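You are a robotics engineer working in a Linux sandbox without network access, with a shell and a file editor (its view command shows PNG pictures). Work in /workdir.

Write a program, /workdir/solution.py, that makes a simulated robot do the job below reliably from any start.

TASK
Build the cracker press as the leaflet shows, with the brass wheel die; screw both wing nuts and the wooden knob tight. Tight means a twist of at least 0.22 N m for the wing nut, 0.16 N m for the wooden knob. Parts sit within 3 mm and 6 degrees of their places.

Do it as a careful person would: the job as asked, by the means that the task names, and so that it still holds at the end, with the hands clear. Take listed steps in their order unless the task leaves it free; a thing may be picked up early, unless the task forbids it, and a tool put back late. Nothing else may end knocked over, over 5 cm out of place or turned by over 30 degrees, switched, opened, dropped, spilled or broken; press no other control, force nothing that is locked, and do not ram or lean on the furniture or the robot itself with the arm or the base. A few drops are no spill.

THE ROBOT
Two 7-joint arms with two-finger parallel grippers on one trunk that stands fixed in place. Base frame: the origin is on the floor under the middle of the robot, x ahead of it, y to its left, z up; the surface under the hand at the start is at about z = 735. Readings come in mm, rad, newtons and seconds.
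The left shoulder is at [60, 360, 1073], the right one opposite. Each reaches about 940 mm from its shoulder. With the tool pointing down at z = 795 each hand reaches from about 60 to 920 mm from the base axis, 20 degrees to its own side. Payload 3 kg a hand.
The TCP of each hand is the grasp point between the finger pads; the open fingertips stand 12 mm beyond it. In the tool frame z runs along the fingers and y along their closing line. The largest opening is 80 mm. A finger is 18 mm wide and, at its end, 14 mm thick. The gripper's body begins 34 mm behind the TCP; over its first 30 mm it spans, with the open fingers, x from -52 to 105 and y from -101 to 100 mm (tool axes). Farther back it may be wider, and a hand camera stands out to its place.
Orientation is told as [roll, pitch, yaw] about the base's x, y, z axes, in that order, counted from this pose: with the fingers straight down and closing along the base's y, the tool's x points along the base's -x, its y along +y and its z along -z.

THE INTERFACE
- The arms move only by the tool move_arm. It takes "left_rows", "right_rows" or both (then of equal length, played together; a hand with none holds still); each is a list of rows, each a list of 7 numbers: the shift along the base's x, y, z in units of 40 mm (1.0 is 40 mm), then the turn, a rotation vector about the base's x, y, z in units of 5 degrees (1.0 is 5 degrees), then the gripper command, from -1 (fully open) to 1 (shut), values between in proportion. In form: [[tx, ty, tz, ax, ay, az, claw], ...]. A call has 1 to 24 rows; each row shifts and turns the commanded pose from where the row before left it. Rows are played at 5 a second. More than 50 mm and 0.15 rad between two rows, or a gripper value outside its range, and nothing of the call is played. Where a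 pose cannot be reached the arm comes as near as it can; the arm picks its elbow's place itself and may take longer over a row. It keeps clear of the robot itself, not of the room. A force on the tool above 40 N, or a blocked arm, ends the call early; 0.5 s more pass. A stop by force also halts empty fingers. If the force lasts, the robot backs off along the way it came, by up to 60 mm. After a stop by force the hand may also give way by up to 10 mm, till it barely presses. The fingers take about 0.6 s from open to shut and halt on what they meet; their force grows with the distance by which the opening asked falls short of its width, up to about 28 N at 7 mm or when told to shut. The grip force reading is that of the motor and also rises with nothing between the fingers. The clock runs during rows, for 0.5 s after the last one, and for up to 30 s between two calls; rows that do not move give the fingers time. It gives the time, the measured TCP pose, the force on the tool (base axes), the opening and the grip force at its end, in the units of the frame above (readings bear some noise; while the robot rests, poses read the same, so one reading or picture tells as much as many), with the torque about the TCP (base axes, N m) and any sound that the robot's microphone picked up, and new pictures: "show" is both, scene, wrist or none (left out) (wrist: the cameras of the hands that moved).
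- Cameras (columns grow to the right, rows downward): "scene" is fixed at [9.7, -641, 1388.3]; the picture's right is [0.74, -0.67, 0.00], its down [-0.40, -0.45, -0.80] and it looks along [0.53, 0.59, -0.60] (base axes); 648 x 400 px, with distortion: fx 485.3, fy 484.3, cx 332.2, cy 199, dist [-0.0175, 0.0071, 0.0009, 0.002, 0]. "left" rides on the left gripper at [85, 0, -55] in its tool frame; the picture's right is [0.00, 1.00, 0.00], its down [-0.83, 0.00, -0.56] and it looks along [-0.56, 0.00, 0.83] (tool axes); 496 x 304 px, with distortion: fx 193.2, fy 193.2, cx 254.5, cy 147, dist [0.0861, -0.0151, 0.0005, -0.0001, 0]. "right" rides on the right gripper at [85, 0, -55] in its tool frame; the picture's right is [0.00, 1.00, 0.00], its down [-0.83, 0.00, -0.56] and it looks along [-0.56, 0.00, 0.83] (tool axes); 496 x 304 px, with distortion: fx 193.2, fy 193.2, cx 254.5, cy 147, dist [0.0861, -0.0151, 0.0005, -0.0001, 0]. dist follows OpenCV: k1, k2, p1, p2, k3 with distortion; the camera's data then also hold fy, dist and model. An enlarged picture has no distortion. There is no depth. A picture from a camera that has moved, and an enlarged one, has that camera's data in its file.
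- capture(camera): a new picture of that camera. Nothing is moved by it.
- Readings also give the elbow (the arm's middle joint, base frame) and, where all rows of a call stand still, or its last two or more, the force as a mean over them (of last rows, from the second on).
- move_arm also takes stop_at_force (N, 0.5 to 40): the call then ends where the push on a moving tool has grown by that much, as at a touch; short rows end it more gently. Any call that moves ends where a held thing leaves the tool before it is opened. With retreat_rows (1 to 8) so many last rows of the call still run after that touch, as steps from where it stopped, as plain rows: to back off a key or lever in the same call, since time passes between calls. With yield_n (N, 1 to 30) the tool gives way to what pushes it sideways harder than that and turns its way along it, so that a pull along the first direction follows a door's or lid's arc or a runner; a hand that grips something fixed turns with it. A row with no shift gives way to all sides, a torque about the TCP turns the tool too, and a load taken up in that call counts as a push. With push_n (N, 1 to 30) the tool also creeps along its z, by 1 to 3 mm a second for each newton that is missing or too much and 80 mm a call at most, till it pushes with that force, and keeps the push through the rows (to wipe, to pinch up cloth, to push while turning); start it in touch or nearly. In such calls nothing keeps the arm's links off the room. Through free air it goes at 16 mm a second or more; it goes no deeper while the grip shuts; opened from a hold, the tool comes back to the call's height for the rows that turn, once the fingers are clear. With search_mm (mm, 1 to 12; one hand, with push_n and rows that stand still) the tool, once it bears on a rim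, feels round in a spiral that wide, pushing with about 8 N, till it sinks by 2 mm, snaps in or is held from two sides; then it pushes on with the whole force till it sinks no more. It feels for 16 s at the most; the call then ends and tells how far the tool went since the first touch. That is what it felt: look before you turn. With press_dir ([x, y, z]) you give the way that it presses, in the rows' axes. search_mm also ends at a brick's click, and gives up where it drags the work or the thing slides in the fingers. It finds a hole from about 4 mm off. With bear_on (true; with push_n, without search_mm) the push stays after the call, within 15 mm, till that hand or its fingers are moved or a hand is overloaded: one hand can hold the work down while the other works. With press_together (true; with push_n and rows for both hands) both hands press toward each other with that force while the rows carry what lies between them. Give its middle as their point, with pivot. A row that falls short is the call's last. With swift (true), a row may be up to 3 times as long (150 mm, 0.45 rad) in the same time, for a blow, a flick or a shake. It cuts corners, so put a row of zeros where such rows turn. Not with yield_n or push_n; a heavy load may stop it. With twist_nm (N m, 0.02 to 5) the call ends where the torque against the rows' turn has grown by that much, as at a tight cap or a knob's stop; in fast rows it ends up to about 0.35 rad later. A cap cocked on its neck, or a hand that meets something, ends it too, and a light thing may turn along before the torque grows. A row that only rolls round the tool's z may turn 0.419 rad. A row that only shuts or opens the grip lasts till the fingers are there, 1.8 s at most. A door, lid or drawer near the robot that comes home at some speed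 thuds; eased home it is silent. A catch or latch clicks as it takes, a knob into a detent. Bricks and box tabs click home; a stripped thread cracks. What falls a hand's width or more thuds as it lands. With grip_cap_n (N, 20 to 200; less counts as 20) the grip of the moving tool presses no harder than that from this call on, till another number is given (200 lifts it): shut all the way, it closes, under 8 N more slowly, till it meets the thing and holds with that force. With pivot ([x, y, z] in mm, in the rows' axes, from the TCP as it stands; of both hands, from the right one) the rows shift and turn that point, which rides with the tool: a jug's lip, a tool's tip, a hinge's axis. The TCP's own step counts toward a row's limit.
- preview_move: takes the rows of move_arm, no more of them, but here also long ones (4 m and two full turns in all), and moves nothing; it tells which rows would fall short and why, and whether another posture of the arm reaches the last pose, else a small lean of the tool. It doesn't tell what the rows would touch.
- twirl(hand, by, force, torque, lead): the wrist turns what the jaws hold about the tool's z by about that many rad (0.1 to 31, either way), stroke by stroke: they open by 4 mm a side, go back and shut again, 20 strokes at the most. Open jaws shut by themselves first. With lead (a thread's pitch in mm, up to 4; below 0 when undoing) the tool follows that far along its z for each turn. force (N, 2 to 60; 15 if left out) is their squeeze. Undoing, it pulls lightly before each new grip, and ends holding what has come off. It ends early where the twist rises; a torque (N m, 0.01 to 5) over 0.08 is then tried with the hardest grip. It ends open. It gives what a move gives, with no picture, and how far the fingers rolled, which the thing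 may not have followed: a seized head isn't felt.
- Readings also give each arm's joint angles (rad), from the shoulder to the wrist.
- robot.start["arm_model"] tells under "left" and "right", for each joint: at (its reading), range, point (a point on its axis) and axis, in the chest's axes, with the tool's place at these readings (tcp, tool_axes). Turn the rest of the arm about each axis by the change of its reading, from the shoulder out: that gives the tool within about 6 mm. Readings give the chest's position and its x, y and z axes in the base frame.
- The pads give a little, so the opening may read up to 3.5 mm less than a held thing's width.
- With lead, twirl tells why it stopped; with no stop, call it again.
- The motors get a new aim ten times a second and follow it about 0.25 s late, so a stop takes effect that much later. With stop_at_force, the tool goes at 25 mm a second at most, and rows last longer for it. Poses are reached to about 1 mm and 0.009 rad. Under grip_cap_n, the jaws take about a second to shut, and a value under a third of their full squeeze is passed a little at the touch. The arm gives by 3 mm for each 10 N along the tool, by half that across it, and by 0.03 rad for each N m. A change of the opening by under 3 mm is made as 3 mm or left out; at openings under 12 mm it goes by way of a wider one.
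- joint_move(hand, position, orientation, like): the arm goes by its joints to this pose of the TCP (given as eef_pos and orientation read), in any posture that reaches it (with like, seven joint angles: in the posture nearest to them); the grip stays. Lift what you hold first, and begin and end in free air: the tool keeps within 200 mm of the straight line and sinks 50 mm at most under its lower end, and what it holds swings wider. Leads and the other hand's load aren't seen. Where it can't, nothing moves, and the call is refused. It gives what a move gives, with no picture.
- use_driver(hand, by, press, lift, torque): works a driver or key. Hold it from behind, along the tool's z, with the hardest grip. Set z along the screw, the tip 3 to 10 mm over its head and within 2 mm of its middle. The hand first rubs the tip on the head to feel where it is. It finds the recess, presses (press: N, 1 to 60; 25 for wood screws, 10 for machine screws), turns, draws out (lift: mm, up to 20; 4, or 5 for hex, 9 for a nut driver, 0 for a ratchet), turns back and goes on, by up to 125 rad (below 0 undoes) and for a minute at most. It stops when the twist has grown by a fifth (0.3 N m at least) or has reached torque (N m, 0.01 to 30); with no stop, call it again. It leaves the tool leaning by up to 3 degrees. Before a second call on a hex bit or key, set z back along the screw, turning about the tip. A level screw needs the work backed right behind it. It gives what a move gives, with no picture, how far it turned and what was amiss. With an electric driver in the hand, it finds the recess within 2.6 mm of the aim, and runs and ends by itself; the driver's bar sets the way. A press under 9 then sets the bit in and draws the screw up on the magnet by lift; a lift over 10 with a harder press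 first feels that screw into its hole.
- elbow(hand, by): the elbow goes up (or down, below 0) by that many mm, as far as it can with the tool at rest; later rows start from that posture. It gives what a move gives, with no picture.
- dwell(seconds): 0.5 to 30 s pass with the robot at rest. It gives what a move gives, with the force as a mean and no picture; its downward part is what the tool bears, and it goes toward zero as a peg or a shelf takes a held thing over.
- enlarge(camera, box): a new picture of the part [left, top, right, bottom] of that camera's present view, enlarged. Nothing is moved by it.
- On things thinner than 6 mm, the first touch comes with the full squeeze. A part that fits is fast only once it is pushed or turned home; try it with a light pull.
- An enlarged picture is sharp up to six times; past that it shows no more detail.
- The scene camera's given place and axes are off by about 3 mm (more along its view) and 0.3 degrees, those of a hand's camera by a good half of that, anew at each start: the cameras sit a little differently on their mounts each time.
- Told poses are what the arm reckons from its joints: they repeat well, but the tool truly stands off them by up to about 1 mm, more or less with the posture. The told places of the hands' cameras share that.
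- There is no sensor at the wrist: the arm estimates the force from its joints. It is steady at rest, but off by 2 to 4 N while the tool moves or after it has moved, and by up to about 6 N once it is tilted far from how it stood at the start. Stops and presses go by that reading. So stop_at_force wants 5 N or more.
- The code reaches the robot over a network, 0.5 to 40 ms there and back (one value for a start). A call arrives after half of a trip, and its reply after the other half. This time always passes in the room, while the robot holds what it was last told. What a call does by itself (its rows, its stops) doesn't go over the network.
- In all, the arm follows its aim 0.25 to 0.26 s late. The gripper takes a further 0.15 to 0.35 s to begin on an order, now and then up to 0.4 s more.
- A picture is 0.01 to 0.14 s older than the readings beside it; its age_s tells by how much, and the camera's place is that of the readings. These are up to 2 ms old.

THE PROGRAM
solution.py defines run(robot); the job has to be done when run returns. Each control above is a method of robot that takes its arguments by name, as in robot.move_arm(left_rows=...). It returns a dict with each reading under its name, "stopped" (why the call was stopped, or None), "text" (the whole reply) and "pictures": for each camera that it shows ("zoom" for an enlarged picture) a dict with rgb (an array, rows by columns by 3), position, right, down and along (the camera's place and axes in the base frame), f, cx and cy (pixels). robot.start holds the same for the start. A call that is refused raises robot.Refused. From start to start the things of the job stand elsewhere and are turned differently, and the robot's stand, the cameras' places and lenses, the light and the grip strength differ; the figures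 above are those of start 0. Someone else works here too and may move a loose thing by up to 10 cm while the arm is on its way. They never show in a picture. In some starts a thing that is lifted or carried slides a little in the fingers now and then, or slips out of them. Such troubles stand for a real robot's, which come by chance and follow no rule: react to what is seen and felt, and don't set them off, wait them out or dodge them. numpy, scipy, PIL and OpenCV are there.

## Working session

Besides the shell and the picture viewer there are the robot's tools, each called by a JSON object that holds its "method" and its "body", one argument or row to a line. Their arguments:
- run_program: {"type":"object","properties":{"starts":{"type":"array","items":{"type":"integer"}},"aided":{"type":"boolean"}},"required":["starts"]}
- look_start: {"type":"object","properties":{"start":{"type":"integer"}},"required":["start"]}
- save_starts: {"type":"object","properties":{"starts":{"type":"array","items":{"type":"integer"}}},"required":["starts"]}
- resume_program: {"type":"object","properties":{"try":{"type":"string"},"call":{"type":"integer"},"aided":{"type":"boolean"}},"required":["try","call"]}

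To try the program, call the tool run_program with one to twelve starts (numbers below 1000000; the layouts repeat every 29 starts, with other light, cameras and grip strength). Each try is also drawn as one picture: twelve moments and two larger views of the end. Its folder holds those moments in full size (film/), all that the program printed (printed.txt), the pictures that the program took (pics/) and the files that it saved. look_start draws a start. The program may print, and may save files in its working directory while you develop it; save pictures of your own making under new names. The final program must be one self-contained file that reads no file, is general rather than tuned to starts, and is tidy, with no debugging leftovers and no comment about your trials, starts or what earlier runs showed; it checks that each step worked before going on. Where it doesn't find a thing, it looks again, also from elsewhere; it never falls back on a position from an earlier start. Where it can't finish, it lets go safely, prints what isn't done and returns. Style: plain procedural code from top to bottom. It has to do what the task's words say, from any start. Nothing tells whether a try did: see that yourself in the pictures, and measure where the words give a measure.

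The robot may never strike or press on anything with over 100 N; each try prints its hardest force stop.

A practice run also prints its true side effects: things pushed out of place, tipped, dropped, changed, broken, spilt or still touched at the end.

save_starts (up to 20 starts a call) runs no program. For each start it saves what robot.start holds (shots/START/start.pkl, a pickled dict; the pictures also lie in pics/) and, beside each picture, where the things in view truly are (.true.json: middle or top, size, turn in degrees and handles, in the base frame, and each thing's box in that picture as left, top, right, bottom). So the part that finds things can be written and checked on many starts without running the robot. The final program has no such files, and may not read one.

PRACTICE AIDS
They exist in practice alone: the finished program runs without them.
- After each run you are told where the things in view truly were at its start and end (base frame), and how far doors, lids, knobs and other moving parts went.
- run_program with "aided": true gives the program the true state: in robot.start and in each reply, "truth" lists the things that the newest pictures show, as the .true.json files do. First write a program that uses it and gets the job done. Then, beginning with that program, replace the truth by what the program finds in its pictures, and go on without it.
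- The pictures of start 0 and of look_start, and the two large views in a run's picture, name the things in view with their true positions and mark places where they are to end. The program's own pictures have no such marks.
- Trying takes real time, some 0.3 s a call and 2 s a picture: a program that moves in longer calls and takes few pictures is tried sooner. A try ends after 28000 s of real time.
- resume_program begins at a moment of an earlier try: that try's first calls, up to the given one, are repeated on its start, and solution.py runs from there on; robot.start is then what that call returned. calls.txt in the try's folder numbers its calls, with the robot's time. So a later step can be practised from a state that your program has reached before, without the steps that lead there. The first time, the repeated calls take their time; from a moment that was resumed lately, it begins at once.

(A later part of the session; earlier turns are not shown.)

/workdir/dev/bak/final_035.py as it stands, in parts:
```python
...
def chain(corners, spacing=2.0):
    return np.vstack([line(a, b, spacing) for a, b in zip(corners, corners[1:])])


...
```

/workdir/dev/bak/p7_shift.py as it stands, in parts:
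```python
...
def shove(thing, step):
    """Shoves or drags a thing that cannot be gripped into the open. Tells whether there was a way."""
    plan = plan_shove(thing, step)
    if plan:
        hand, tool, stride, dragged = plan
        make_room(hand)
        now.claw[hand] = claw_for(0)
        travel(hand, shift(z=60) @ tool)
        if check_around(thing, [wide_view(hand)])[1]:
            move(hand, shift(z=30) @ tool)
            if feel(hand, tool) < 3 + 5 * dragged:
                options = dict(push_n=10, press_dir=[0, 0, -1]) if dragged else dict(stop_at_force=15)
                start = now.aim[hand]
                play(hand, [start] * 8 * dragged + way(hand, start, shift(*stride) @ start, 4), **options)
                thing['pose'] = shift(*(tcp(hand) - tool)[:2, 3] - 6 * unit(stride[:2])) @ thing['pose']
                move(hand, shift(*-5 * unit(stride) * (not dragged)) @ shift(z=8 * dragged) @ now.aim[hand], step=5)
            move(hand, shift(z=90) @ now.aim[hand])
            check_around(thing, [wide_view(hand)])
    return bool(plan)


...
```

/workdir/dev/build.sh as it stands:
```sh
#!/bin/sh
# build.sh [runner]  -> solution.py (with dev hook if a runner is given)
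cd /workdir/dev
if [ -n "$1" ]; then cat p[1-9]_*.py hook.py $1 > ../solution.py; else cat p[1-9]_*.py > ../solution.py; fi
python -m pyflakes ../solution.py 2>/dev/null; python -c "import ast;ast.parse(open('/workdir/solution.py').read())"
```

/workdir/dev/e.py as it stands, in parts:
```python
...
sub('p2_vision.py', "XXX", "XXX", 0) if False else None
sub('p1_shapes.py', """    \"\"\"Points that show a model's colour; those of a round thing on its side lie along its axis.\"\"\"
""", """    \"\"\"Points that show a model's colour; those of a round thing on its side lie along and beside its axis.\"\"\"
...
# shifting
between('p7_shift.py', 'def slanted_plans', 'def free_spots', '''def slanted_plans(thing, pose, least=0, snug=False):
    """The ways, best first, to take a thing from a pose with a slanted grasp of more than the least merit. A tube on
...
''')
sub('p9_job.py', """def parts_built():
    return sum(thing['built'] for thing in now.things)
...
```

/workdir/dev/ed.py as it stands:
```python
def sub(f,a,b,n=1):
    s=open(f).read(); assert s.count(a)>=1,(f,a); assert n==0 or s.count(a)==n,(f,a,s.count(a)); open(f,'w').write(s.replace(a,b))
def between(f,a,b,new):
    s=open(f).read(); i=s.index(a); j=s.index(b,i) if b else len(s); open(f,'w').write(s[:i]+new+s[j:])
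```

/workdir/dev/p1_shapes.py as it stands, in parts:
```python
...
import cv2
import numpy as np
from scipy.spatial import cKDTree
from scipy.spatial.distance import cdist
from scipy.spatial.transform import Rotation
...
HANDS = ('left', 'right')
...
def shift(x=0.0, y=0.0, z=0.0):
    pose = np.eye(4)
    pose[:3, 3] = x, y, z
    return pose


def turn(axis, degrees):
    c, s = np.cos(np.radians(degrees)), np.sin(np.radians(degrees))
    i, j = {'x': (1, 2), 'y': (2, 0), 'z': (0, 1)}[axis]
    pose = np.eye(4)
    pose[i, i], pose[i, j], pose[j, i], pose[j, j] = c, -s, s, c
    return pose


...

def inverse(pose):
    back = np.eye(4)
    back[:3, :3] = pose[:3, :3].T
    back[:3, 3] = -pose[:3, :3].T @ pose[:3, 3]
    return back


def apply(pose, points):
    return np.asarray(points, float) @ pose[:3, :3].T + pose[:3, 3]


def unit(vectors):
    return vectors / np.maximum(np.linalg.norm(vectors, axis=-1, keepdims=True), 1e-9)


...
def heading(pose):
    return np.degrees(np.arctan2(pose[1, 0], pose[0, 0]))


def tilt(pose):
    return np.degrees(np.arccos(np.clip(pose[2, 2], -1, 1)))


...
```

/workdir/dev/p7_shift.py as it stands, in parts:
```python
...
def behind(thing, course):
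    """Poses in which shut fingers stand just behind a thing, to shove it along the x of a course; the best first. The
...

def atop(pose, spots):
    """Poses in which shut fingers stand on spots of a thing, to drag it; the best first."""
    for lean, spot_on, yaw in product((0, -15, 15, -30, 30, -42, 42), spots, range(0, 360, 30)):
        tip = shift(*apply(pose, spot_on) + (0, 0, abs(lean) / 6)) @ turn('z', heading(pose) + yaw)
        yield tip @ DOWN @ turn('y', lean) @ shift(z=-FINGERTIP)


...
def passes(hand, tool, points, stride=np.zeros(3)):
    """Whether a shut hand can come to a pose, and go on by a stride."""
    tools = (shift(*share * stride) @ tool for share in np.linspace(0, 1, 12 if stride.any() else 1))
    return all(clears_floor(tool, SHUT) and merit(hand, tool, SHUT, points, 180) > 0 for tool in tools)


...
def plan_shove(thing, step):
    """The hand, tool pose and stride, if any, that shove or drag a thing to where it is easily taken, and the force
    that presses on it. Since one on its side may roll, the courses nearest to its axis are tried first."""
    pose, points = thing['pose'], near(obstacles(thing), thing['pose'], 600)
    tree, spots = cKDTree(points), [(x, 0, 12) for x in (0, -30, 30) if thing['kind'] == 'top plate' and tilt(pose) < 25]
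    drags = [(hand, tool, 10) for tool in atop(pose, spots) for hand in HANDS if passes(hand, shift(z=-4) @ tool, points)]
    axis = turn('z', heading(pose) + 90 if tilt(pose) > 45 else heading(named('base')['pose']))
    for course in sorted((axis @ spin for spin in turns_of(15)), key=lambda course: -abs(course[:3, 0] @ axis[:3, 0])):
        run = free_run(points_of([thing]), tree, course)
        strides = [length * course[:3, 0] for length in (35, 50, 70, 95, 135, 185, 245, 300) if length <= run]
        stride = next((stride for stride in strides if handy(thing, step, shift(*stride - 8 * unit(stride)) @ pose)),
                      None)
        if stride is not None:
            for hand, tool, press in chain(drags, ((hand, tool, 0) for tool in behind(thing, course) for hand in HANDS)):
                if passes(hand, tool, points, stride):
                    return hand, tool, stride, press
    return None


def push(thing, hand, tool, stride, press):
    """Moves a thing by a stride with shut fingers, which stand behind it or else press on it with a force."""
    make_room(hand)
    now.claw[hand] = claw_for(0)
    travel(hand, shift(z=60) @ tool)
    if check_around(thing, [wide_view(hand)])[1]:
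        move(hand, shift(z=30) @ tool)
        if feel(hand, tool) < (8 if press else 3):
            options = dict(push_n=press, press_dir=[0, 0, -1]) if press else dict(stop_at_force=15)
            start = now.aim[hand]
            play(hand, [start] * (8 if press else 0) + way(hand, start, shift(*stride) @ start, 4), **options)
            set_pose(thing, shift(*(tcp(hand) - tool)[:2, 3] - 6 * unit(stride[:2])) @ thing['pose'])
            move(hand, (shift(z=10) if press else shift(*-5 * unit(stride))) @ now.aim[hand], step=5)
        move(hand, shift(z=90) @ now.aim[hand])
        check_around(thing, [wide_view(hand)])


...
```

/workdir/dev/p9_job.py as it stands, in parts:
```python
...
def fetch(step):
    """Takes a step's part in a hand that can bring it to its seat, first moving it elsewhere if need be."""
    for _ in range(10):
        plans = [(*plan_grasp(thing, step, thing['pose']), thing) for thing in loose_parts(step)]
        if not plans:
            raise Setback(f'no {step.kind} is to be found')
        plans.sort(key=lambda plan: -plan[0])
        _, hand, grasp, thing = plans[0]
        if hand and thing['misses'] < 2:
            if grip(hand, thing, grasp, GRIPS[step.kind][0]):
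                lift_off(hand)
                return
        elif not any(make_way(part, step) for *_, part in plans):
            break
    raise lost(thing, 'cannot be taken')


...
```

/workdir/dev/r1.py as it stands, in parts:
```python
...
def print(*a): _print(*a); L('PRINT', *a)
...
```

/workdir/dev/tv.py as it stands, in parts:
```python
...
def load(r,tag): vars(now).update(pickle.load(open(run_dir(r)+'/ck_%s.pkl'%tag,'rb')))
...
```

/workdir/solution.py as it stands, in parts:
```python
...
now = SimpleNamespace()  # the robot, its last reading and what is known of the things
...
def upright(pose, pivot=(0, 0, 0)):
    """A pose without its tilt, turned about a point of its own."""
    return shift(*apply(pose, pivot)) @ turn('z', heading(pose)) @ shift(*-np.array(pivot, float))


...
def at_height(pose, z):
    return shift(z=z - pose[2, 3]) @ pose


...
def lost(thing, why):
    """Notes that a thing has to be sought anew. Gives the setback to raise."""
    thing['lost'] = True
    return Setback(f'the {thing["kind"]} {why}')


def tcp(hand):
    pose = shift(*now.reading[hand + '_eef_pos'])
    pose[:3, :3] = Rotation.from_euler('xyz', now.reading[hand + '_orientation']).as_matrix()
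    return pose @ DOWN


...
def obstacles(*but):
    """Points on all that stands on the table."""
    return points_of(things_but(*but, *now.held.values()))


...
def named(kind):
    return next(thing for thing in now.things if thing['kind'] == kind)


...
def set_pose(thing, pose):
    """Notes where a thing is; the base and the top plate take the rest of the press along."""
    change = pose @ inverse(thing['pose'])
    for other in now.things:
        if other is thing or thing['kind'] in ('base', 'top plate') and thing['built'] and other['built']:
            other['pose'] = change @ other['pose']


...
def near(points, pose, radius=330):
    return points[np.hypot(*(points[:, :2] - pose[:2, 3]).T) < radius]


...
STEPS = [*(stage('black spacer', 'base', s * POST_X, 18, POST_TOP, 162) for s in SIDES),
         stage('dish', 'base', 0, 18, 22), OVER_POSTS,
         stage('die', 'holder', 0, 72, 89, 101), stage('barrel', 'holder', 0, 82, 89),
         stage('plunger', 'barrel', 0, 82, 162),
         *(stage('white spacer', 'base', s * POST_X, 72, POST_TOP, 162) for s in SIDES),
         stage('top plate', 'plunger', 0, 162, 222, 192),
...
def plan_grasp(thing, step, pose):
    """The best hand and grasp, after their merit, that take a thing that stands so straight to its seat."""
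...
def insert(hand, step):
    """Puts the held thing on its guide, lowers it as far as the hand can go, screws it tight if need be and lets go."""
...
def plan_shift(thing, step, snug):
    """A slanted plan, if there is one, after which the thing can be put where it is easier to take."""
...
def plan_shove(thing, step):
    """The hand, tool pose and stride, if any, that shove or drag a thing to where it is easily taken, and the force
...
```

```bash
cd /workdir/dev && cat > /tmp/e2.py <<'EOF'
import sys; sys.path.insert(0,'/workdir/dev')
from ed import *
s=open('p1_shapes.py').read()
a=s.index('def inverse(pose):'); b=s.index('def apply(pose, points):')
s=s[:a]+s[b:]
s=s.replace('import numpy as np\n','import numpy as np\nfrom numpy.linalg import inv as inverse\n')
open('p1_shapes.py','w').write(s)
sub('p9_job.py', """            break
    raise lost(thing, 'cannot be taken')""", """            break
    thing['vain'] += 1
    raise lost(thing, 'cannot be taken')""")
sub('p9_job.py', "f'no {step.kind} is to be found'", "f'no {step.kind} is to be had'")
sub('p7_shift.py', """    pose, points = thing['pose'], near(obstacles(thing), thing['pose'], 600)
    tree, spots = cKDTree(points), [(x, 0, 12) for x in (0, -30, 30) if thing['kind'] == 'top plate' and tilt(pose) < 25]
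    drags = [(hand, tool, 10) for tool in atop(pose, spots) for hand in HANDS if passes(hand, shift(z=-4) @ tool, points)]
""", """    pose, points = thing['pose'], near(obstacles(thing), thing['pose'], 600)
    tree, flat = cKDTree(points), thing['kind'] == 'top plate' and tilt(pose) < 25
    drags = [(hand, tool, 10) for tool in (atop(pose) if flat else ()) for hand in HANDS
             if passes(hand, shift(z=-4) @ tool, points)]
""")
sub('p7_shift.py', """            for hand, tool, press in chain(drags, ((hand, tool, 0) for tool in behind(thing, course) for hand in HANDS)):
""", """            shoves = ((hand, tool, 0) for tool in behind(thing, course) for hand in HANDS)
            for hand, tool, press in chain(drags, shoves):
""")
sub('p7_shift.py', '''def atop(pose, spots):
    """Poses in which shut fingers stand on spots of a thing, to drag it; the best first."""
    for lean, spot_on, yaw in product((0, -15, 15, -30, 30, -42, 42), spots, range(0, 360, 30)):
        tip = shift(*apply(pose, spot_on) + (0, 0, abs(lean) / 6)) @ turn('z', heading(pose) + yaw)
''', '''def atop(pose):
    """Poses in which shut fingers stand on a loose top plate, to drag it; the best first."""
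    for lean, x, yaw in product((0, -15, 15, -30, 30, -42, 42), (0, -30, 30), range(0, 360, 30)):
        tip = shift(*apply(pose, (x, 0, 12)) + (0, 0, abs(lean) / 6)) @ turn('z', heading(pose) + yaw)
''')
sub('p7_shift.py', '''def push(thing, hand, tool, stride, press):
    """Moves a thing by a stride with shut fingers, which stand behind it or else press on it with a force."""
''', '''def push(thing, hand, tool, stride, press):
    """Moves a loose thing by a stride with shut fingers, which stand behind it or else press on it with a force."""
''')
sub('p7_shift.py', "            set_pose(thing, shift(*(tcp(hand) - tool)[:2, 3] - 6 * unit(stride[:2])) @ thing['pose'])\n",
 "            thing['pose'] = shift(*(tcp(hand) - tool)[:2, 3] - 6 * unit(stride[:2])) @ thing['pose']\n")
EOF
python3 /tmp/e2.py && ./build.sh && awk 'length>120{print FILENAME": "FNR": "length}' ../solution.py; grep -n "inverse(" ../solution.py | wc -l
cat > /tmp/lint.py <<'EOF'
import ast,re,builtins
src=open('/workdir/solution.py').read(); tree=ast.parse(src)
defs=[n.name for n in tree.body if isinstance(n,(ast.FunctionDef,ast.ClassDef))]
for n in tree.body:
    if isinstance(n,ast.Assign):
        for t in n.targets:
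            defs+=[x.id for x in ast.walk(t) if isinstance(x,ast.Name)]
    if isinstance(n,(ast.Import,ast.ImportFrom)):
        defs+=[(a.asname or a.name) for a in n.names]
loads=[x.id for x in ast.walk(tree) if isinstance(x,ast.Name) and isinstance(x.ctx,ast.Load)]
print('unused',[d for d in defs if d not in loads])
print('dups',[d for d in set(defs) if defs.count(d)>1])
import symtable
def walk(t):
    for s in t.get_symbols():
        if s.is_global() and s.is_referenced() and s.get_name() not in defs and not hasattr(builtins,s.get_name()): print('undefined',t.get_name(),s.get_name())
        if t.get_type()=='function' and s.is_local() and not s.is_referenced() and not s.get_name().startswith(('_','.')) and not any(s.get_name() in [f for f in c.get_frees()] for c in allc(t) if c.get_type()=='function'): print('unused local',t.get_name(),s.get_name())
    for c in t.get_children(): walk(c)
def allc(t):
    for c in t.get_children():
        yield c; yield from allc(c)
walk(symtable.symtable(src,'s','exec'))
print(len(src.splitlines()),'lines')
EOF
python3 /tmp/lint.py; sed -n 100,275p p1_shapes.py; cat p2_vision.py
```

```text
34
unused []
dups []
undefined top r
undefined top z
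undefined top s
undefined top z0
undefined top z1
undefined top a
undefined top b
undefined top x
undefined top y
unused local neighbours pose
unused local polyline spacing
unused local shape spacing
unused local face_of axis
unused local wing side
unused local wing y
unused local finger_shape opening
unused local finger_shape s
unused local placed pose
unused local fit model
unused local fit others
unused local look_alikes edge
unused local find area
unused local find others
unused local forearm inward
unused local forearm rising
unused local hand_columns shut
unused local hand_columns wide
unused local move step
unused local calibrate view
unused local rests_of level
unused local things_but but
unused local check_around views
unused local guide_view rim
unused local look_at_seat home
unused local look_at_seat freedom
unused local screw_in_place height
unused local slanted_grasps height
unused local slanted_grasps wings
unused local free_spots y0
unused local free_spots y1
unused local plan_put hand
unused local plan_put columns
unused local plan_put rest
unused local plan_put tree
unused local plan_put points
unused local plan_shift stands_up
unused local free_run body
unused local free_run tree
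unused local free_run course
unused local plan_shove run
unused local find_anyhow height
unused local loose_parts step
1847 lines
def cylinder(r, z0, z1, x=0.0, y=0.0, frame=np.eye(4)):
    return True, frame @ shift(x, y, (z0 + z1) / 2), np.array([r, r, (z1 - z0) / 2])


def line(a, b, spacing=2.0):
    """Points along an edge, each followed by the edge's direction."""
    a, b = np.array(a, float), np.array(b, float)
    n = max(2, int(np.linalg.norm(b - a) / spacing))
    points = a + (np.arange(n)[:, None] + 0.5) / n * (b - a)
    return np.hstack([points, np.tile(unit(b - a), (n, 1))])


def polyline(corners, spacing=2.0):
    return np.vstack([line(a, b, spacing) for a, b in zip(corners, corners[1:])])


def rectangle(x, y, z, spacing=4.0):
    return polyline([(x, y, z), (-x, y, z), (-x, -y, z), (x, -y, z), (x, y, z)], spacing)


def circle(r, z, x=0.0, n=48):
    a = np.arange(n) * 2 * np.pi / n
    return np.column_stack([x + r * np.cos(a), r * np.sin(a), np.full(n, z), -np.sin(a), np.cos(a), np.zeros(n)])


def skin(solid, spacing):
    """Points all over the surface of a solid."""
    is_round, frame, half = solid
    x, y, z = (np.linspace(-h, h, 2 + int(2 * h / spacing)) for h in half)
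    if is_round:
        rings = [(half[0], h) for h in z] + [(r, h) for r in x[(x > 0) & (x < half[0])] for h in z[[0, -1]]]
        points = np.vstack([circle(r, h, n=max(8, int(2 * np.pi * r / spacing)))[:, :3] for r, h in rings])
    else:
        points = np.stack(np.meshgrid(x, y, z), -1).reshape(-1, 3)
        points = points[(np.abs(points) > half - 1e-6).any(1)]
    return apply(frame, points)


def shape(solids, edges, tubes, colour, face, period=0, spacing=5.0, yaws=None):
    """A thing's model. Solids hide and obstruct; edges and the flanks of tubes (r, z0, z1, x) are matched in
    pictures; face holds points of the thing's colour; period is its symmetry about z (0: round), and yaws the range
    of headings in which it is sought."""
    return dict(solids=solids, edges=np.vstack(edges), tubes=tubes, colour=colour, face=np.vstack(face)[:, :3],
                period=period, yaws=yaws or (0, period), skin=np.vstack([skin(s, spacing) for s in solids]))


def face_of(model, pose):
    """Points that show a model's colour; those of a round thing on its side lie along and beside its axis."""
    is_round, _, half = model['solids'][0]
    if is_round and 45 < tilt(pose) < 135 and model is not SHAPES['nut']:
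        axis = apply(pose, line((0, 0, 1), (0, 0, 2 * half[2] - 1), half[2] / 4)[:, :3])
        return np.vstack([axis + s * half[0] * unit(np.cross(pose[:3, 2], (0, 0, 1))) for s in (-0.5, 0, 0.5)])
    return apply(pose, model['face'] * (1, 1, tilt(pose) < 135))


def tube(r, bore, height, colour):
    core = [line((0, 0, 0), (0, 0, height), 3)] if colour == 'black' else []
    return shape([cylinder(r, 0, height)], [circle(r - 0.25, height), circle(bore, height, n=32), circle(r, 0)],
                 [(r, 0, height, 0)], colour, [circle((r + bore) / 2, height, n=16)] + core)


def disc(colour):
    return shape([cylinder(24, 0, 10)], [circle(23.6, 10, n=64), circle(24, 0.4, n=32)], (), colour,
                 [circle(20, 10, n=16)])


def tray(fittings):
    rims = [block(-125, 125, 136 * s, 140 * s, 0, 10.5) for s in (-1, 1)]
    rims += [block(121 * s, 125 * s, -140, 140, 0, 10.5) for s in (-1, 1)]
    return shape(rims + fittings, [rectangle(125, 140, 12, 10), rectangle(125, 140, 0, 10)], (), 'slate',
                 [rectangle(110, 125, 6, 20)], 360, 6, (-135, -45))


def wing(side):
    outline = [(8.5, 2.8), (15.2, 6.2), (18.8, 14), (17, 21), (11, 21), (7.3, 12)]
    flanks = [polyline([(side * x, y, z) for x, z in outline], 2) for y in (-2, 2)]
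    return np.vstack(flanks + [line((side * x, -2, z), (side * x, 2, z), 1) for x, z in outline[2:5]])


SIDES = (-1, 1)
SHEET = turn('y', 26.8)
SHAPES = {
    'base': shape([block(-84.8, 84.8, -54.7, 54.7, 0, 15), cylinder(32.5, 15, 22)]
                  + [cylinder(r, 15, z, s * POST_X) for r, z in ((3.8, POST_TOP - 3), (3, POST_TOP)) for s in SIDES],
                  [rectangle(84.8, 54.7, 15, 8), rectangle(85, 55, 1.3, 12)]
                  + [circle(2.9, POST_TOP, s * POST_X, 24) for s in SIDES],
                  [(r, z0, z1, s * POST_X) for r, z0, z1 in ((3.73, 22, 160), (3.94, 165, 187)) for s in SIDES], 'red',
                  [rectangle(77, 47, 15, 12), rectangle(40, 38, 15, 12)], 180),
    'dish': shape([cylinder(27.3, 0, 18), cylinder(28.5, 12, 18)],
                  [circle(28.5, 18, n=64), circle(27, 18, n=32), circle(27.3, 0, n=32)], (), 'steel',
                  [circle(20, 18, n=12), circle(8, 18, n=4)]),
    'black spacer': tube(8.95, 5.15, 46, 'black'),
    'white spacer': tube(8.95, 5.15, 90, 'white'),
    'holder': shape([block(-70, 70, -28.6, 28.6, 0, 8), cylinder(28.7, 8, 25)],
                    [rectangle(70, 28.6, 8), rectangle(70, 28.6, 0, 8), circle(28.7, 25), circle(25.9, 25)]
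                    + [circle(4.8, 8, s * POST_X, 20) for s in SIDES], (), 'steel',
                    [line((42 * s, -22, 8), (42 * s, 22, 8), 6) for s in SIDES], 180),
    'die': disc('brass'),
    'spare die': disc('steel'),
    'barrel': tube(24, 21, 80, 'steel'),
    'plunger': shape([cylinder(20, 0, 14), block(-4.75, 4.75, -4.75, 4.75, 14, 128), cylinder(3.8, 128, 140)],
                     [circle(19.7, 14), circle(20, 0, n=24), rectangle(4.75, 4.75, 128, 1.5), circle(3.6, 139, n=16)]
                     + [line((4.75 * a, 4.75 * b, 14), (4.75 * a, 4.75 * b, 128), 6) for a in SIDES for b in SIDES],
                     [(3.7, 128, 139, 0)], 'white', [circle(14, 14, n=16)], 90),
    'top plate': shape([block(-70, 70, -26, 26, 0, 12)],
                       [rectangle(70, 26, 12), rectangle(70, 26, 0, 6), rectangle(5.5, 5.5, 12, 2)]
                       + [circle(5, 12, s * POST_X, 16) for s in SIDES], (), 'red',
                       [rectangle(64, 19, 12, 10)], 180),
    'nut': shape([cylinder(8.3, 0, 12)] + [block(8 * s, 17 * s, -2, 2, 7, 21) for s in SIDES],
                 [circle(8.3, 12, n=32), circle(4.6, 12, n=16), circle(8.3, 0, n=32), wing(-1), wing(1)],
                 [(8.3, 0, 12, 0)], 'brass',
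                 [line((10 * s, 0, 8), (15 * s, 0, 18), 3) for s in SIDES] + [circle(6.5, 9, n=6)], 180, 3),
    'ring': tube(15, 7.8, 14, 'blue'),
    'knob': shape([cylinder(11, 0, 18), cylinder(21, 19, 38)], [circle(11, 0, n=24)], [(11, 0, 16, 0)], 'beech',
                  [circle(16, 39, n=12), circle(6, 41, n=4)]),
    'left tray': tray([block(x - 4, x + 4, y - 20, y + 20, 6, 14) for x in (-75, 5) for y in (-20, 80)]
                      + [cylinder(3.5, 6, 24, x, y) for x, y in ((-85, -95), (-20, -95), (85, 45), (85, 105))]),
    'right tray': tray([cylinder(16, 6, 12, x, -20) for x in (-78, 0)]),
    'leaflet': shape([block(0, 1, -210, 210, 0, 297, SHEET)],
                     [polyline(apply(SHEET, [(0, 210, 297), (0, 210, 0), (0, -210, 0), (0, -210, 297)]), 8)], (),
                     'white', [apply(SHEET, line((0, -200, 4), (0, 200, 4), 10)[:, :3])], 360, 12, (-45, 45)),
}
KNOB_HEAD = np.array([(21, 19), (24, 24), (24, 32), (20, 38), (10, 41)])


def fingers(opening):
    """The solids of both fingers in the tool's frame."""
    solids = []
    for s in SIDES:
        face = shift(y=s * opening / 2)
        solids += [block(-9, 9, 0, 14 * s, -5, 12.5, face), block(-10.5, 10.5, 10 * s, 24 * s, -34, -22, face),
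                   block(-10, 10, -3.5, 3.5, -21, 0, face @ shift(0, 11.5 * s, -4) @ turn('x', 27 * s))]
    return solids


def finger_shape(opening):
    ridges = [((8.2, 2, 9.9), (8.2, 13, 9.9)), ((-9.3, 0.4, -2.9), (-9.3, 0.4, 1.6)),
              ((8.7, 14.4, -2.4), (8.7, 14.4, 8.6)), ((8.7, 9.6, -2.4), (8.7, 9.6, 8.6)),
              ((8.7, 15.5, -5.4), (9.7, 21.5, -15.4)), ((7.7, 9.8, -4.4), (-8.3, 9.8, -4.4))]
    edges = [line(*[(x, s * (opening / 2 + y), z) for x, y, z in ends], 0.7) for ends in ridges for s in SIDES]
    return dict(solids=[], edges=np.vstack(edges), tubes=())


def placed(solids, pose):
    return [(is_round, pose @ frame, half) for is_round, frame, half in solids]


def solids_of(things):
    return [solid for thing in things for solid in placed(SHAPES[thing['kind']]['solids'], thing['pose'])]


def points_of(things):
    return np.vstack([np.zeros((0, 3))] + [apply(thing['pose'], SHAPES[thing['kind']]['skin']) for thing in things])


def height_of(kind):
    return SHAPES[kind]['skin'][:, 2].max()


def middle(kind, pose):
    return apply(pose, (0, 0, height_of(kind) / 2))


def resting(kind, lean, floor):
    """The pose of a thing that is tipped by lean about its x, with its middle over the origin, on a floor."""
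    pose = turn('x', lean) @ shift(z=-height_of(kind) / 2)
    return shift(z=floor - apply(pose, SHAPES[kind]['skin'])[:, 2].min()) @ pose


# ---------------------------------------------------------------- pictures

WOOD = np.array([1.32, 1.08, 0.82])
# Each colour's range of warmth, of yellowness and of brightness, with the table's wood at 0.47, 0.07 and 1.1.
COLOURS = {'red': ((0.35, 9), (-9, -0.3), (0, 9)), 'brass': ((0.3, 9), (0.32, 9), (0, 9)),
           'beech': ((0.6, 0.95), (0.03, 0.22), (0.5, 9)), 'blue': ((-9, -0.45), (-9, 9), (0, 9)),
           'slate': ((-0.3, -0.03), (-0.13, 0.1), (0, 9)), 'black': ((-0.1, 0.4), (-0.1, 0.1), (0, 0.55)),
           'white': ((0.0, 0.28), (-0.1, 0.1), (0.85, 9)), 'steel': ((0.02, 0.25), (-0.1, 0.1), (0, 9))}
CELL = 2.5
# What other things may rest on: half its length, half its width, and the height of its top when it is in its place.
FLOORS = {'left tray': (125, 140, 6), 'right tray': (125, 140, 6), 'base': (85, 55, 18), 'holder': (70, 29, 72),
          'top plate': (70, 26, 174)}
ON_SUPPORTS = ('die', 'spare die', 'holder', 'top plate')
# By how much a thing is tipped when it lies on its side.
LYING = {'nut': 90, 'ring': 90, 'black spacer': 90, 'white spacer': 90, 'barrel': 90, 'die': 90, 'dish': 90,
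         'plunger': 97, 'knob': 62}


def make_view(picture, camera, screen, wood):
    """A picture without distortion or colour cast (wood is the table's colour in it), with its gradients, its camera
    and a mask of the pixels that none of the solids in screen covers."""
    rows, columns = picture['rgb'].shape[:2]
    lens = np.array([[picture['f'], 0, picture['cx']], [0, picture.get('fy', picture['f']), picture['cy']], [0, 0, 1]])
    bend = np.array(picture.get('dist', np.zeros(5)), float)
    source = cv2.initUndistortRectifyMap(lens, bend, None, lens, (columns, rows), cv2.CV_32FC2)[0]
    rgb = cv2.GaussianBlur(pick(picture['rgb'].astype(np.float32), source), (0, 0), 0.9) * np.float32(WOOD / wood)
    clear = ((source > 2) & (source < (columns - 3, rows - 3))).all(2).astype(np.uint8)
    view = dict(rgb=rgb, clear=clear, matrix=lens @ inverse(camera)[:3], eye=camera[:3, 3], f=lens[0, 0],
                dx=cv2.Sobel(rgb, -1, 1, 0) / 8, dy=cv2.Sobel(rgb, -1, 0, 1) / 8)
    return masked(view, screen, 1)


def masked(view, solids, margin):
    """A view without the pixels that show some solids."""
    clear = view['clear'].copy()
    for is_round, frame, half in solids:
        pixels, depth = project(view, skin((is_round, frame, half + margin), 8))
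        if (depth > 5).any():
            cv2.fillConvexPoly(clear, cv2.convexHull(pixels[depth > 5].round().astype(np.int32)), 0)
    return dict(view, clear=clear)


def project(view, points):
    """The pixels of points, and their depths."""
    q = points @ view['matrix'][:, :3].T + view['matrix'][:, 3]
    return q[..., :2] / np.maximum(q[..., 2:], 1e-3), q[..., 2]


def pick(image, pixels):
    pixels = pixels.astype(np.float32)
    return cv2.remap(image, pixels[..., 0], pixels[..., 1], cv2.INTER_LINEAR, borderMode=cv2.BORDER_REPLICATE)


def ramp(x, low, high):
    return np.clip((x - low) / (high - low), 0, 1)


def likeness(rgb, colour):
    """How well pixels match a named colour, from 0 to 1."""
    r, g, b = (np.log(rgb[..., i] + 0.04) for i in range(3))
    match = 1.0
    for value, (low, high), soft in zip((r - b, 2 * g - r - b, rgb.mean(-1)), COLOURS[colour], (0.12, 0.15, 0.3)):
        match = match * ramp(value, low - soft, low) * ramp(value, high + soft, high)
    return match


def hidden(points, eye, solids, slack):
    """Which points lie behind or in one of the solids, each grown by slack."""
    behind = np.zeros(len(points), bool)
    for is_round, frame, half in solids:
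        half = half + slack
        start = (points - frame[:3, 3]) @ frame[:3, :3]
        ray = (eye - points) @ frame[:3, :3] + 1e-9
        low, high = (-half - start) / ray, (half - start) / ray
        enter, leave = np.minimum(low, high), np.maximum(low, high)
        if is_round:
            a, b = (ray[:, :2] ** 2).sum(1), (ray[:, :2] * start[:, :2]).sum(1)
            root = np.sqrt(np.maximum(b * b - a * ((start[:, :2] ** 2).sum(1) - half[0] ** 2), 0))
            enter[:, :2], leave[:, :2] = ((-b - root) / a)[:, None], ((-b + root) / a)[:, None]
        behind |= np.maximum(enter.max(1), 0) < np.minimum(leave.min(1), 1)
    return behind


def in_sight(view, points, others):
    pixels, depth = project(view, points)
    rows, columns = view['clear'].shape
    u, v = np.clip(pixels.round(), 0, (columns - 1, rows - 1)).astype(int).T
    seen = (depth > 20) & (view['clear'][v, u] > 0)
    seen[seen] = ~hidden(points[seen], view['eye'], others, 1.0)
    return seen


def outline(model, eye):
    """The edge points of a model that an eye can see, with their directions, all in the model's frame."""
    edges = [model['edges']]
    for r, z0, z1, x in model['tubes']:
        away = np.hypot(eye[0] - x, eye[1])
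        if away > 1.5 * r:
            for a in np.arctan2(eye[1], eye[0] - x) + np.arccos(r / away) * np.array(SIDES):
                foot = (x + r * np.cos(a), r * np.sin(a))
                edges.append(line((*foot, z0), (*foot, z1), max(1.2, (z1 - z0) / 24)))
    edges = np.vstack(edges)
    edges = edges[~hidden(edges[:, :3], eye, model['solids'], -0.35)]
    if model is SHAPES['knob']:
        rims = np.array([circle(r, z, n=64) for r, z in KNOB_HEAD])
        sight = unit(rims[1, :, :3] - eye)
        outward = np.cross(sight, rims[1, :, 3:])
        outward *= np.sign((outward * (rims[1, :, :3] - (0, 0, 28))).sum(1, keepdims=True))
        outermost = ((rims[..., :3] - eye) * outward).sum(2).argmax(0)
        edges = np.vstack([edges, rims[outermost, np.arange(64)]])
    return edges


def seen_outline(model, pose, view, others):
    edges = outline(model, apply(inverse(pose), view['eye']))
    return edges[in_sight(view, apply(pose, edges[:, :3]), others)]


def nearest_edges(view, points, directions, reach):
    """For each point the picture's edge across it: its way in the picture, how far off it is (mm), its strength."""
    pixels, depth = project(view, points)
    along = unit(project(view, points + 0.1 * directions)[0] - pixels)
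    across = along[:, ::-1] * (1, -1)
    scale = view['f'] / depth
    span = np.maximum(reach * scale, 1.5)[:, None]
    steps = np.linspace(-1, 1, 2 * int(np.clip(span.max(), 4, 30)) + 1)
    probes = pixels[:, None] + (span * steps)[..., None] * across[:, None]
    dx, dy = (sum(pick(view[key], probes + k * along[:, None]) for k in (-1.5, 0, 1.5)) / 3 for key in ('dx', 'dy'))
    normal, lengthwise = (np.linalg.norm(dx * v[:, :1, None] + dy * v[:, 1:, None], axis=2) for v in (across, along))
    strength = np.maximum(normal - lengthwise, 0)
    inner = strength[:, 1:-1]
    peaks = (inner >= strength[:, :-2]) & (inner > strength[:, 2:])
    merit = peaks * inner / (inner + 0.06) * np.exp(-1.5 * steps[1:-1] ** 2)
    best, rows = merit.argmax(1) + 1, np.arange(len(points))
    before, top, after = (strength[rows, best + k] for k in (-1, 0, 1))
    between = np.clip((after - before) / (2 * np.maximum(2 * top - before - after, 1e-6)), -0.5, 0.5)
    offset = (steps[best] + between * (steps[1] - steps[0])) * span[:, 0] / scale
    slope = across @ view['matrix'][:2, :3] - (across * pixels).sum(1, keepdims=True) * view['matrix'][2, :3]
    return slope / view['f'], offset, ramp(top, 0.012, 0.06) * (merit.max(1) > 0), 1 / scale


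def fit(model, pose, views, freedom, reach, others=(), axes=None, pivot=None):
    """Moves a model until its edges lie on those of the views. Freedom is the expected error of the first pose: three
    shifts (mm) and three turns (degrees) in axes, about pivot. Gives the pose and a score from 0 to 1."""
    axes = np.eye(3) if axes is None else axes[:3, :3]
    pivot = pose[:3, 3] if pivot is None else np.array(pivot, float)
    spread = np.maximum(np.array(freedom, float), 1e-3) * np.repeat([1, np.pi / 180], 3)
    state, first, score = np.zeros(6), pose, 0.0
    for k, span in enumerate(np.r_[np.geomspace(reach, 0.8, 6), 0.8, 0.8]):
        if k % 3 == 0:
            edges = [seen_outline(model, pose, view, list(others)) for view in views]
        if sum(map(len, edges)) < 12:
            return first, 0.0
        rows = []
        for view, seen in zip(views, edges):
            if len(seen):
                points = apply(pose, seen[:, :3])
                slope, offset, strength, grain = nearest_edges(view, points, seen[:, 3:] @ pose[:3, :3].T, span)
                lever = np.cross(points - pivot - axes @ state[:3], slope)
                rows.append(np.column_stack([slope @ axes, lever @ axes, offset, strength, grain]))
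        rows = np.vstack(rows)
        jacobian, (offset, strength, grain) = rows[:, :6], rows[:, 6:].T
        score = np.mean(strength * np.exp(-(offset / np.hypot(0.6, grain)) ** 2))
        noise, step = np.hypot(0.25 * span, 0.6 * grain), np.zeros(6)
        for _ in range(4):
            weight = strength / (1 + ((offset - jacobian @ step) / (1.5 * noise)) ** 2) / noise ** 2 * 30 / len(rows)
            step = np.linalg.solve(jacobian.T * weight @ jacobian + np.diag(spread ** -2),
                                   jacobian.T * weight @ offset - state / spread ** 2)
        state += step
        motion = shift(*pivot + axes @ state[:3])
        motion[:3, :3] = Rotation.from_rotvec(axes @ state[3:]).as_matrix()
        pose = motion @ shift(*-pivot) @ first
    return pose, score


def colour_match(model, pose, views, others=()):
    """How well the places of a model's face have its colour in the views, from 0 to 1; fairly well if all are hidden.
    Steel may mirror any colour."""
    points, found = face_of(model, pose), []
    for view in views:
        seen = points[in_sight(view, points, list(others))]
        if len(seen):
            found.append(likeness(pick(view['rgb'], project(view, seen)[0][None])[0], model['colour']))
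    return max(np.concatenate(found).mean(), 0.4 * (model['colour'] == 'steel')) if found else 0.7


def from_above(views, height, colour, area):
    """The views laid on a level plane and averaged: maps of a colour and of the edges' directions (angle doubled)."""
    x, y = np.meshgrid(np.arange(*area[:2], CELL), np.arange(*area[2:], CELL), indexing='ij')
    cells = np.stack([x, y, np.full_like(x, height)], -1).astype(np.float32)
    maps, total = 0.0, 0.05
    for view in views:
        pixels, depth = project(view, cells)
        pixels = np.clip(pixels, -9, 9999)
        clear = cv2.erode(pick(view['clear'], pixels), np.ones((3, 3), np.uint8)) * (depth > 20)
        weight = clear * np.minimum(view['f'] * CELL / np.maximum(depth, 20), 1.5) ** 3
        rgb = pick(view['rgb'], pixels)
        gx, gy = cv2.Sobel(rgb, -1, 0, 1) / 8, cv2.Sobel(rgb, -1, 1, 0) / 8
        energy = (gx * gx + gy * gy).sum(2) + 0.004
        layers = [likeness(rgb, colour), (gx * gx - gy * gy).sum(2) / energy, (2 * gx * gy).sum(2) / energy]
        maps, total = maps + weight * np.array(layers), total + weight
    return cells, (maps / total).astype(np.float32)


def stencil(points, values):
    """Values at level places as a square kernel of map cells."""
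    cells = np.round(points[:, :2] / CELL).astype(int)
    n = np.abs(cells).max()
    kernel = np.zeros((2 * n + 1, 2 * n + 1), np.float32)
    np.add.at(kernel, tuple((cells + n).T), values / len(points))
    return kernel


def candidates(model, rest, views, area, taken, count):
    """The poses, away from the points taken, where the views look most like the top of a model that rests so."""
    face = face_of(model, rest)
    edges = outline(model, inverse(rest)[:3, :3] @ (0, 0, 2000))
    points, directions = apply(rest, edges[:, :3]), edges[:, 3:] @ rest[:3, :3].T
    height = np.median(face[:, 2])
    off_level = np.abs(points[:, 2] - height) + 99 * (np.abs(directions[:, 2]) > 0.5)
    near = off_level < max(9, np.percentile(off_level, 10) + 1)
    points, normals = points[near], np.arctan2(directions[near, 0], -directions[near, 1])
    cells, (colour, *field) = from_above(views, height, model['colour'], area)
    first, last = model['yaws'] if tilt(rest) < 45 or tilt(rest) > 135 else (0, 360)
    yaws = np.arange(first, last + 1, np.clip(400 / np.abs(points[:, :2]).max(), 2, 30))
    scores = []
    for yaw in yaws:
        doubled = 2 * (normals + np.radians(yaw))
        edge = sum(cv2.filter2D(layer, -1, stencil(apply(turn('z', yaw), points), part(doubled)))
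                   for layer, part in zip(field, (np.cos, np.sin)))
        tint = cv2.filter2D(colour, -1, stencil(apply(turn('z', yaw), face), np.ones(len(face))))
        scores.append(tint * (np.maximum(edge, 0) + (0.02 if model['colour'] in ('steel', 'white') else 0.3)))
    best, found = np.max(scores, 0), []
    if len(taken):
        best[cKDTree(taken[:, :2]).query(cells[..., :2], distance_upper_bound=8)[0] < 8] = 0
    for _ in range(count):
        i, j = np.unravel_index(best.argmax(), best.shape)
        if best[i, j] > 0.02:
            found.append(shift(*cells[i, j, :2]) @ turn('z', yaws[np.argmax([s[i, j] for s in scores])]) @ rest)
        best[np.hypot(*(cells[..., :2] - cells[i, j, :2]).T).T < 0.7 * np.abs(points[:, :2]).max() + 8] = 0
    return found


def freedom_of(kind, pose, slack):
    """How far a resting thing's pose may be off, in its level axes, if its place is known to within slack."""
    if kind == 'top plate' and pose[2, 3] > TABLE + 150:
        return [slack, slack, 0.5, 0, 0, slack]
    lying = tilt(pose) > 45
    sway = 5 if kind in ('holder', 'top plate') or lying and kind != 'nut' else 0
    return [slack, slack, min(slack, 5), sway, 12 if lying else sway, 2 * slack * (lying or SHAPES[kind]['period'] > 0)]


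def floors():
    return [thing for thing in now.things if thing['kind'] in FLOORS and (thing['built'] or 'tray' in thing['kind'])]


def floor_at(points, but=None):
    """The height of what lies under points: a part of the press, a tray's floor or the table."""
    height, points = TABLE, np.asarray(points)
    for thing in floors():
        *half, top = FLOORS[thing['kind']]
        over = (np.abs(apply(inverse(thing['pose']), points)[..., :2]) < half).all(-1)
        over &= (points[..., 2] > TABLE + top - 15) & (thing['kind'] != but)
        height = np.maximum(height, TABLE + top * over)
    return height


def settle(kind, pose, views, slack, others):
    """Fits a resting thing to the views, on the floor if it is near it. Gives its pose, without the roll of a thing
    that lies on its side, and the score of its edges."""
    model = SHAPES[kind]
    freedom = freedom_of(kind, pose, slack)
    pose, score = fit(model, pose, views, freedom, slack, others, turn('z', heading(pose)), middle(kind, pose))
    points = apply(pose, model['skin'])
    lowest = points[points[:, 2].argmin()]
    drop = lowest[2] - floor_at(lowest, kind)
    if -13 < drop < (-0.5 if kind in ON_SUPPORTS else 5) and score > 0.25:
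        pose, freedom[2] = shift(z=-drop) @ pose, 0.3
        pose, score = fit(model, pose, views, freedom, 3, others, turn('z', heading(pose)), middle(kind, pose))
    return unrolled(pose) if 45 < tilt(pose) < 135 and kind in LYING else pose, score


def leans_of(kind):
    """The angles at which a kind of thing may come to rest; a nut may also lie on the tips of its wings."""
    return (0, 90, 125) if kind == 'nut' else (0, LYING[kind]) if kind in LYING else (0,)


def look_alikes(kind, pose, views):
    """The poses of a thing that a fit is apt to mistake for this one. Those of the knob are told apart from nearby."""
    if kind == 'nut':
        edge = unrolled(pose) @ shift(0, -8.3, 12)
        tipped = [edge @ turn('x', lean - tilt(pose)) @ shift(0, 8.3, -12) for lean in leans_of(kind)
                  if 20 < abs(lean - tilt(pose)) < 45]
        return [pose @ turn('z', degrees) for degrees in (-18, 18, -36, 36)] + neighbours(pose, 4) + tipped
    if kind == 'knob' and np.linalg.norm(views[-1]['eye'] - pose[:3, 3]) < 190:
        head = apply(pose, (0, 0, 29))
        rests = [resting(kind, 0, floor_at(head))]
        rests += [spin @ resting(kind, LYING[kind], floor_at(head)) for spin in turns_of(36)]
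        return [shift(*(head - apply(rest, (0, 0, 29)))[:2]) @ rest for rest in rests]
    if tilt(pose) > 80:
        return [pose @ shift(z=z) for z in (-10, 10, -20, 20)]
    return neighbours(pose, 8) if kind in ('base', 'holder', 'top plate') else []


def resettle(kind, pose, views, slack, others):
    """Like settle, but unless the fit is very good it tries the poses that look alike too."""
    best = settle(kind, pose, views, slack, others)
    firsts = look_alikes(kind, pose, views) if best[1] < 0.8 else []
    other = best_of([best] + [settle(kind, first, views, slack, others) for first in firsts])
    return other if other[1] > 1.05 * best[1] else best


def share_seen(kind, pose, views, others):
    """The largest share of a thing that one of the views has in sight."""
    points = SHAPES[kind]['skin']
    return max(in_sight(view, apply(pose, points[::len(points) // 100 + 1]), others).mean() for view in views)


def match(kind, pose, views, slack, others):
    """Like settle, but the score also tells whether the colour is right and enough is seen."""
    pose, score = settle(kind, pose, views, slack, others)
    if score > 0.1:
        score *= colour_match(SHAPES[kind], pose, views, others) * ramp(share_seen(kind, pose, views, others), 0.1, 0.4)
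    return pose, score


def find(kind, rests, views, area, known):
    """The best pose for a kind of thing that is none of the known things, with its score."""
    others = solids_of(known)
    taken = points_of([thing for thing in known if ('tray' in thing['kind']) == ('tray' in kind)])
    taken = taken[taken[:, 2] > apply(rests[0], SHAPES[kind]['skin'])[:, 2].min() + 1]
    views = [masked(view, solids_of([thing for thing in known if thing['kind'] == 'leaflet']), 8) for view in views]
    lists = [candidates(SHAPES[kind], rest, views, area, taken, 12) for rest in rests]
    best = None, 0.0
    for rank in range(12):
        if rank < 4 or best[1] < 0.45:
            found = [match(kind, poses[rank], views, 6, others) for poses in lists if rank < len(poses)]
            best = best_of([best] + found)
    if 0.1 < best[1] < 0.55 and kind != 'nut':
        best = best_of([best] + [match(kind, pose, views, 6, others) for pose in look_alikes(kind, best[0], views)])
    return best
```

```bash
cd /workdir/dev && cat > /tmp/san.py <<'EOF'
import pickle, time, numpy as np
src=open('/workdir/solution.py').read(); exec(src)
d=pickle.load(open('/workdir/runs/044_start90/ck_9.pkl','rb')); d=d if isinstance(d,dict) else vars(d)
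for k,v in d.items(): setattr(now,k,v)
tp=named('top plate')
for i in range(300):
    set_pose(tp, at_height(upright(shift(*np.random.randn(2))@tp['pose']@turn('z',np.random.randn())), tp['pose'][2,3]))
    b=named('base'); set_pose(b, at_height(upright(shift(*np.random.randn(2))@b['pose']), b['pose'][2,3]))
print('drift',max(np.abs(t['pose'][:3,:3]@t['pose'][:3,:3].T-np.eye(3)).max() for t in now.things), named('base')['pose'][2,3])
d=pickle.load(open('/workdir/runs/044_start90/ck_8.pkl','rb')); d=d if isinstance(d,dict) else vars(d)
for k,v in d.items(): setattr(now,k,v)
t=time.time(); p=plan_shove(named('top plate'), STEPS[9]); print(p and (p[0],p[2],p[3]), time.time()-t)
t=time.time(); print(plan_grasp(named('top plate'), STEPS[9], named('top plate')['pose'])[:2], time.time()-t)
t=time.time(); p=plan_shove(named('nut'), STEPS[10]); print(p and (p[0],p[2],p[3]), time.time()-t)
t=time.time(); p=plan_shift(named('nut'), STEPS[10], False); print(p and (p.hand,p.width), time.time()-t)
EOF
python3 /tmp/san.py; grep -n "open(\|DEV\|truth\|checkpoint" ../solution.py; cp ../solution.py bak/final_045.py
```

```text
drift 5.229594535194337e-12 735.1222089456311
('left', array([34.95146702,  1.84253978,  0.        ]), 10) 1.136260986328125
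(np.float64(13.332156457491779), 'left') 0.008678197860717773
('right', array([34.23396779, -7.28254418,  0.        ]), 0) 0.984957218170166
('right', 37) 2.5673139095306396
```

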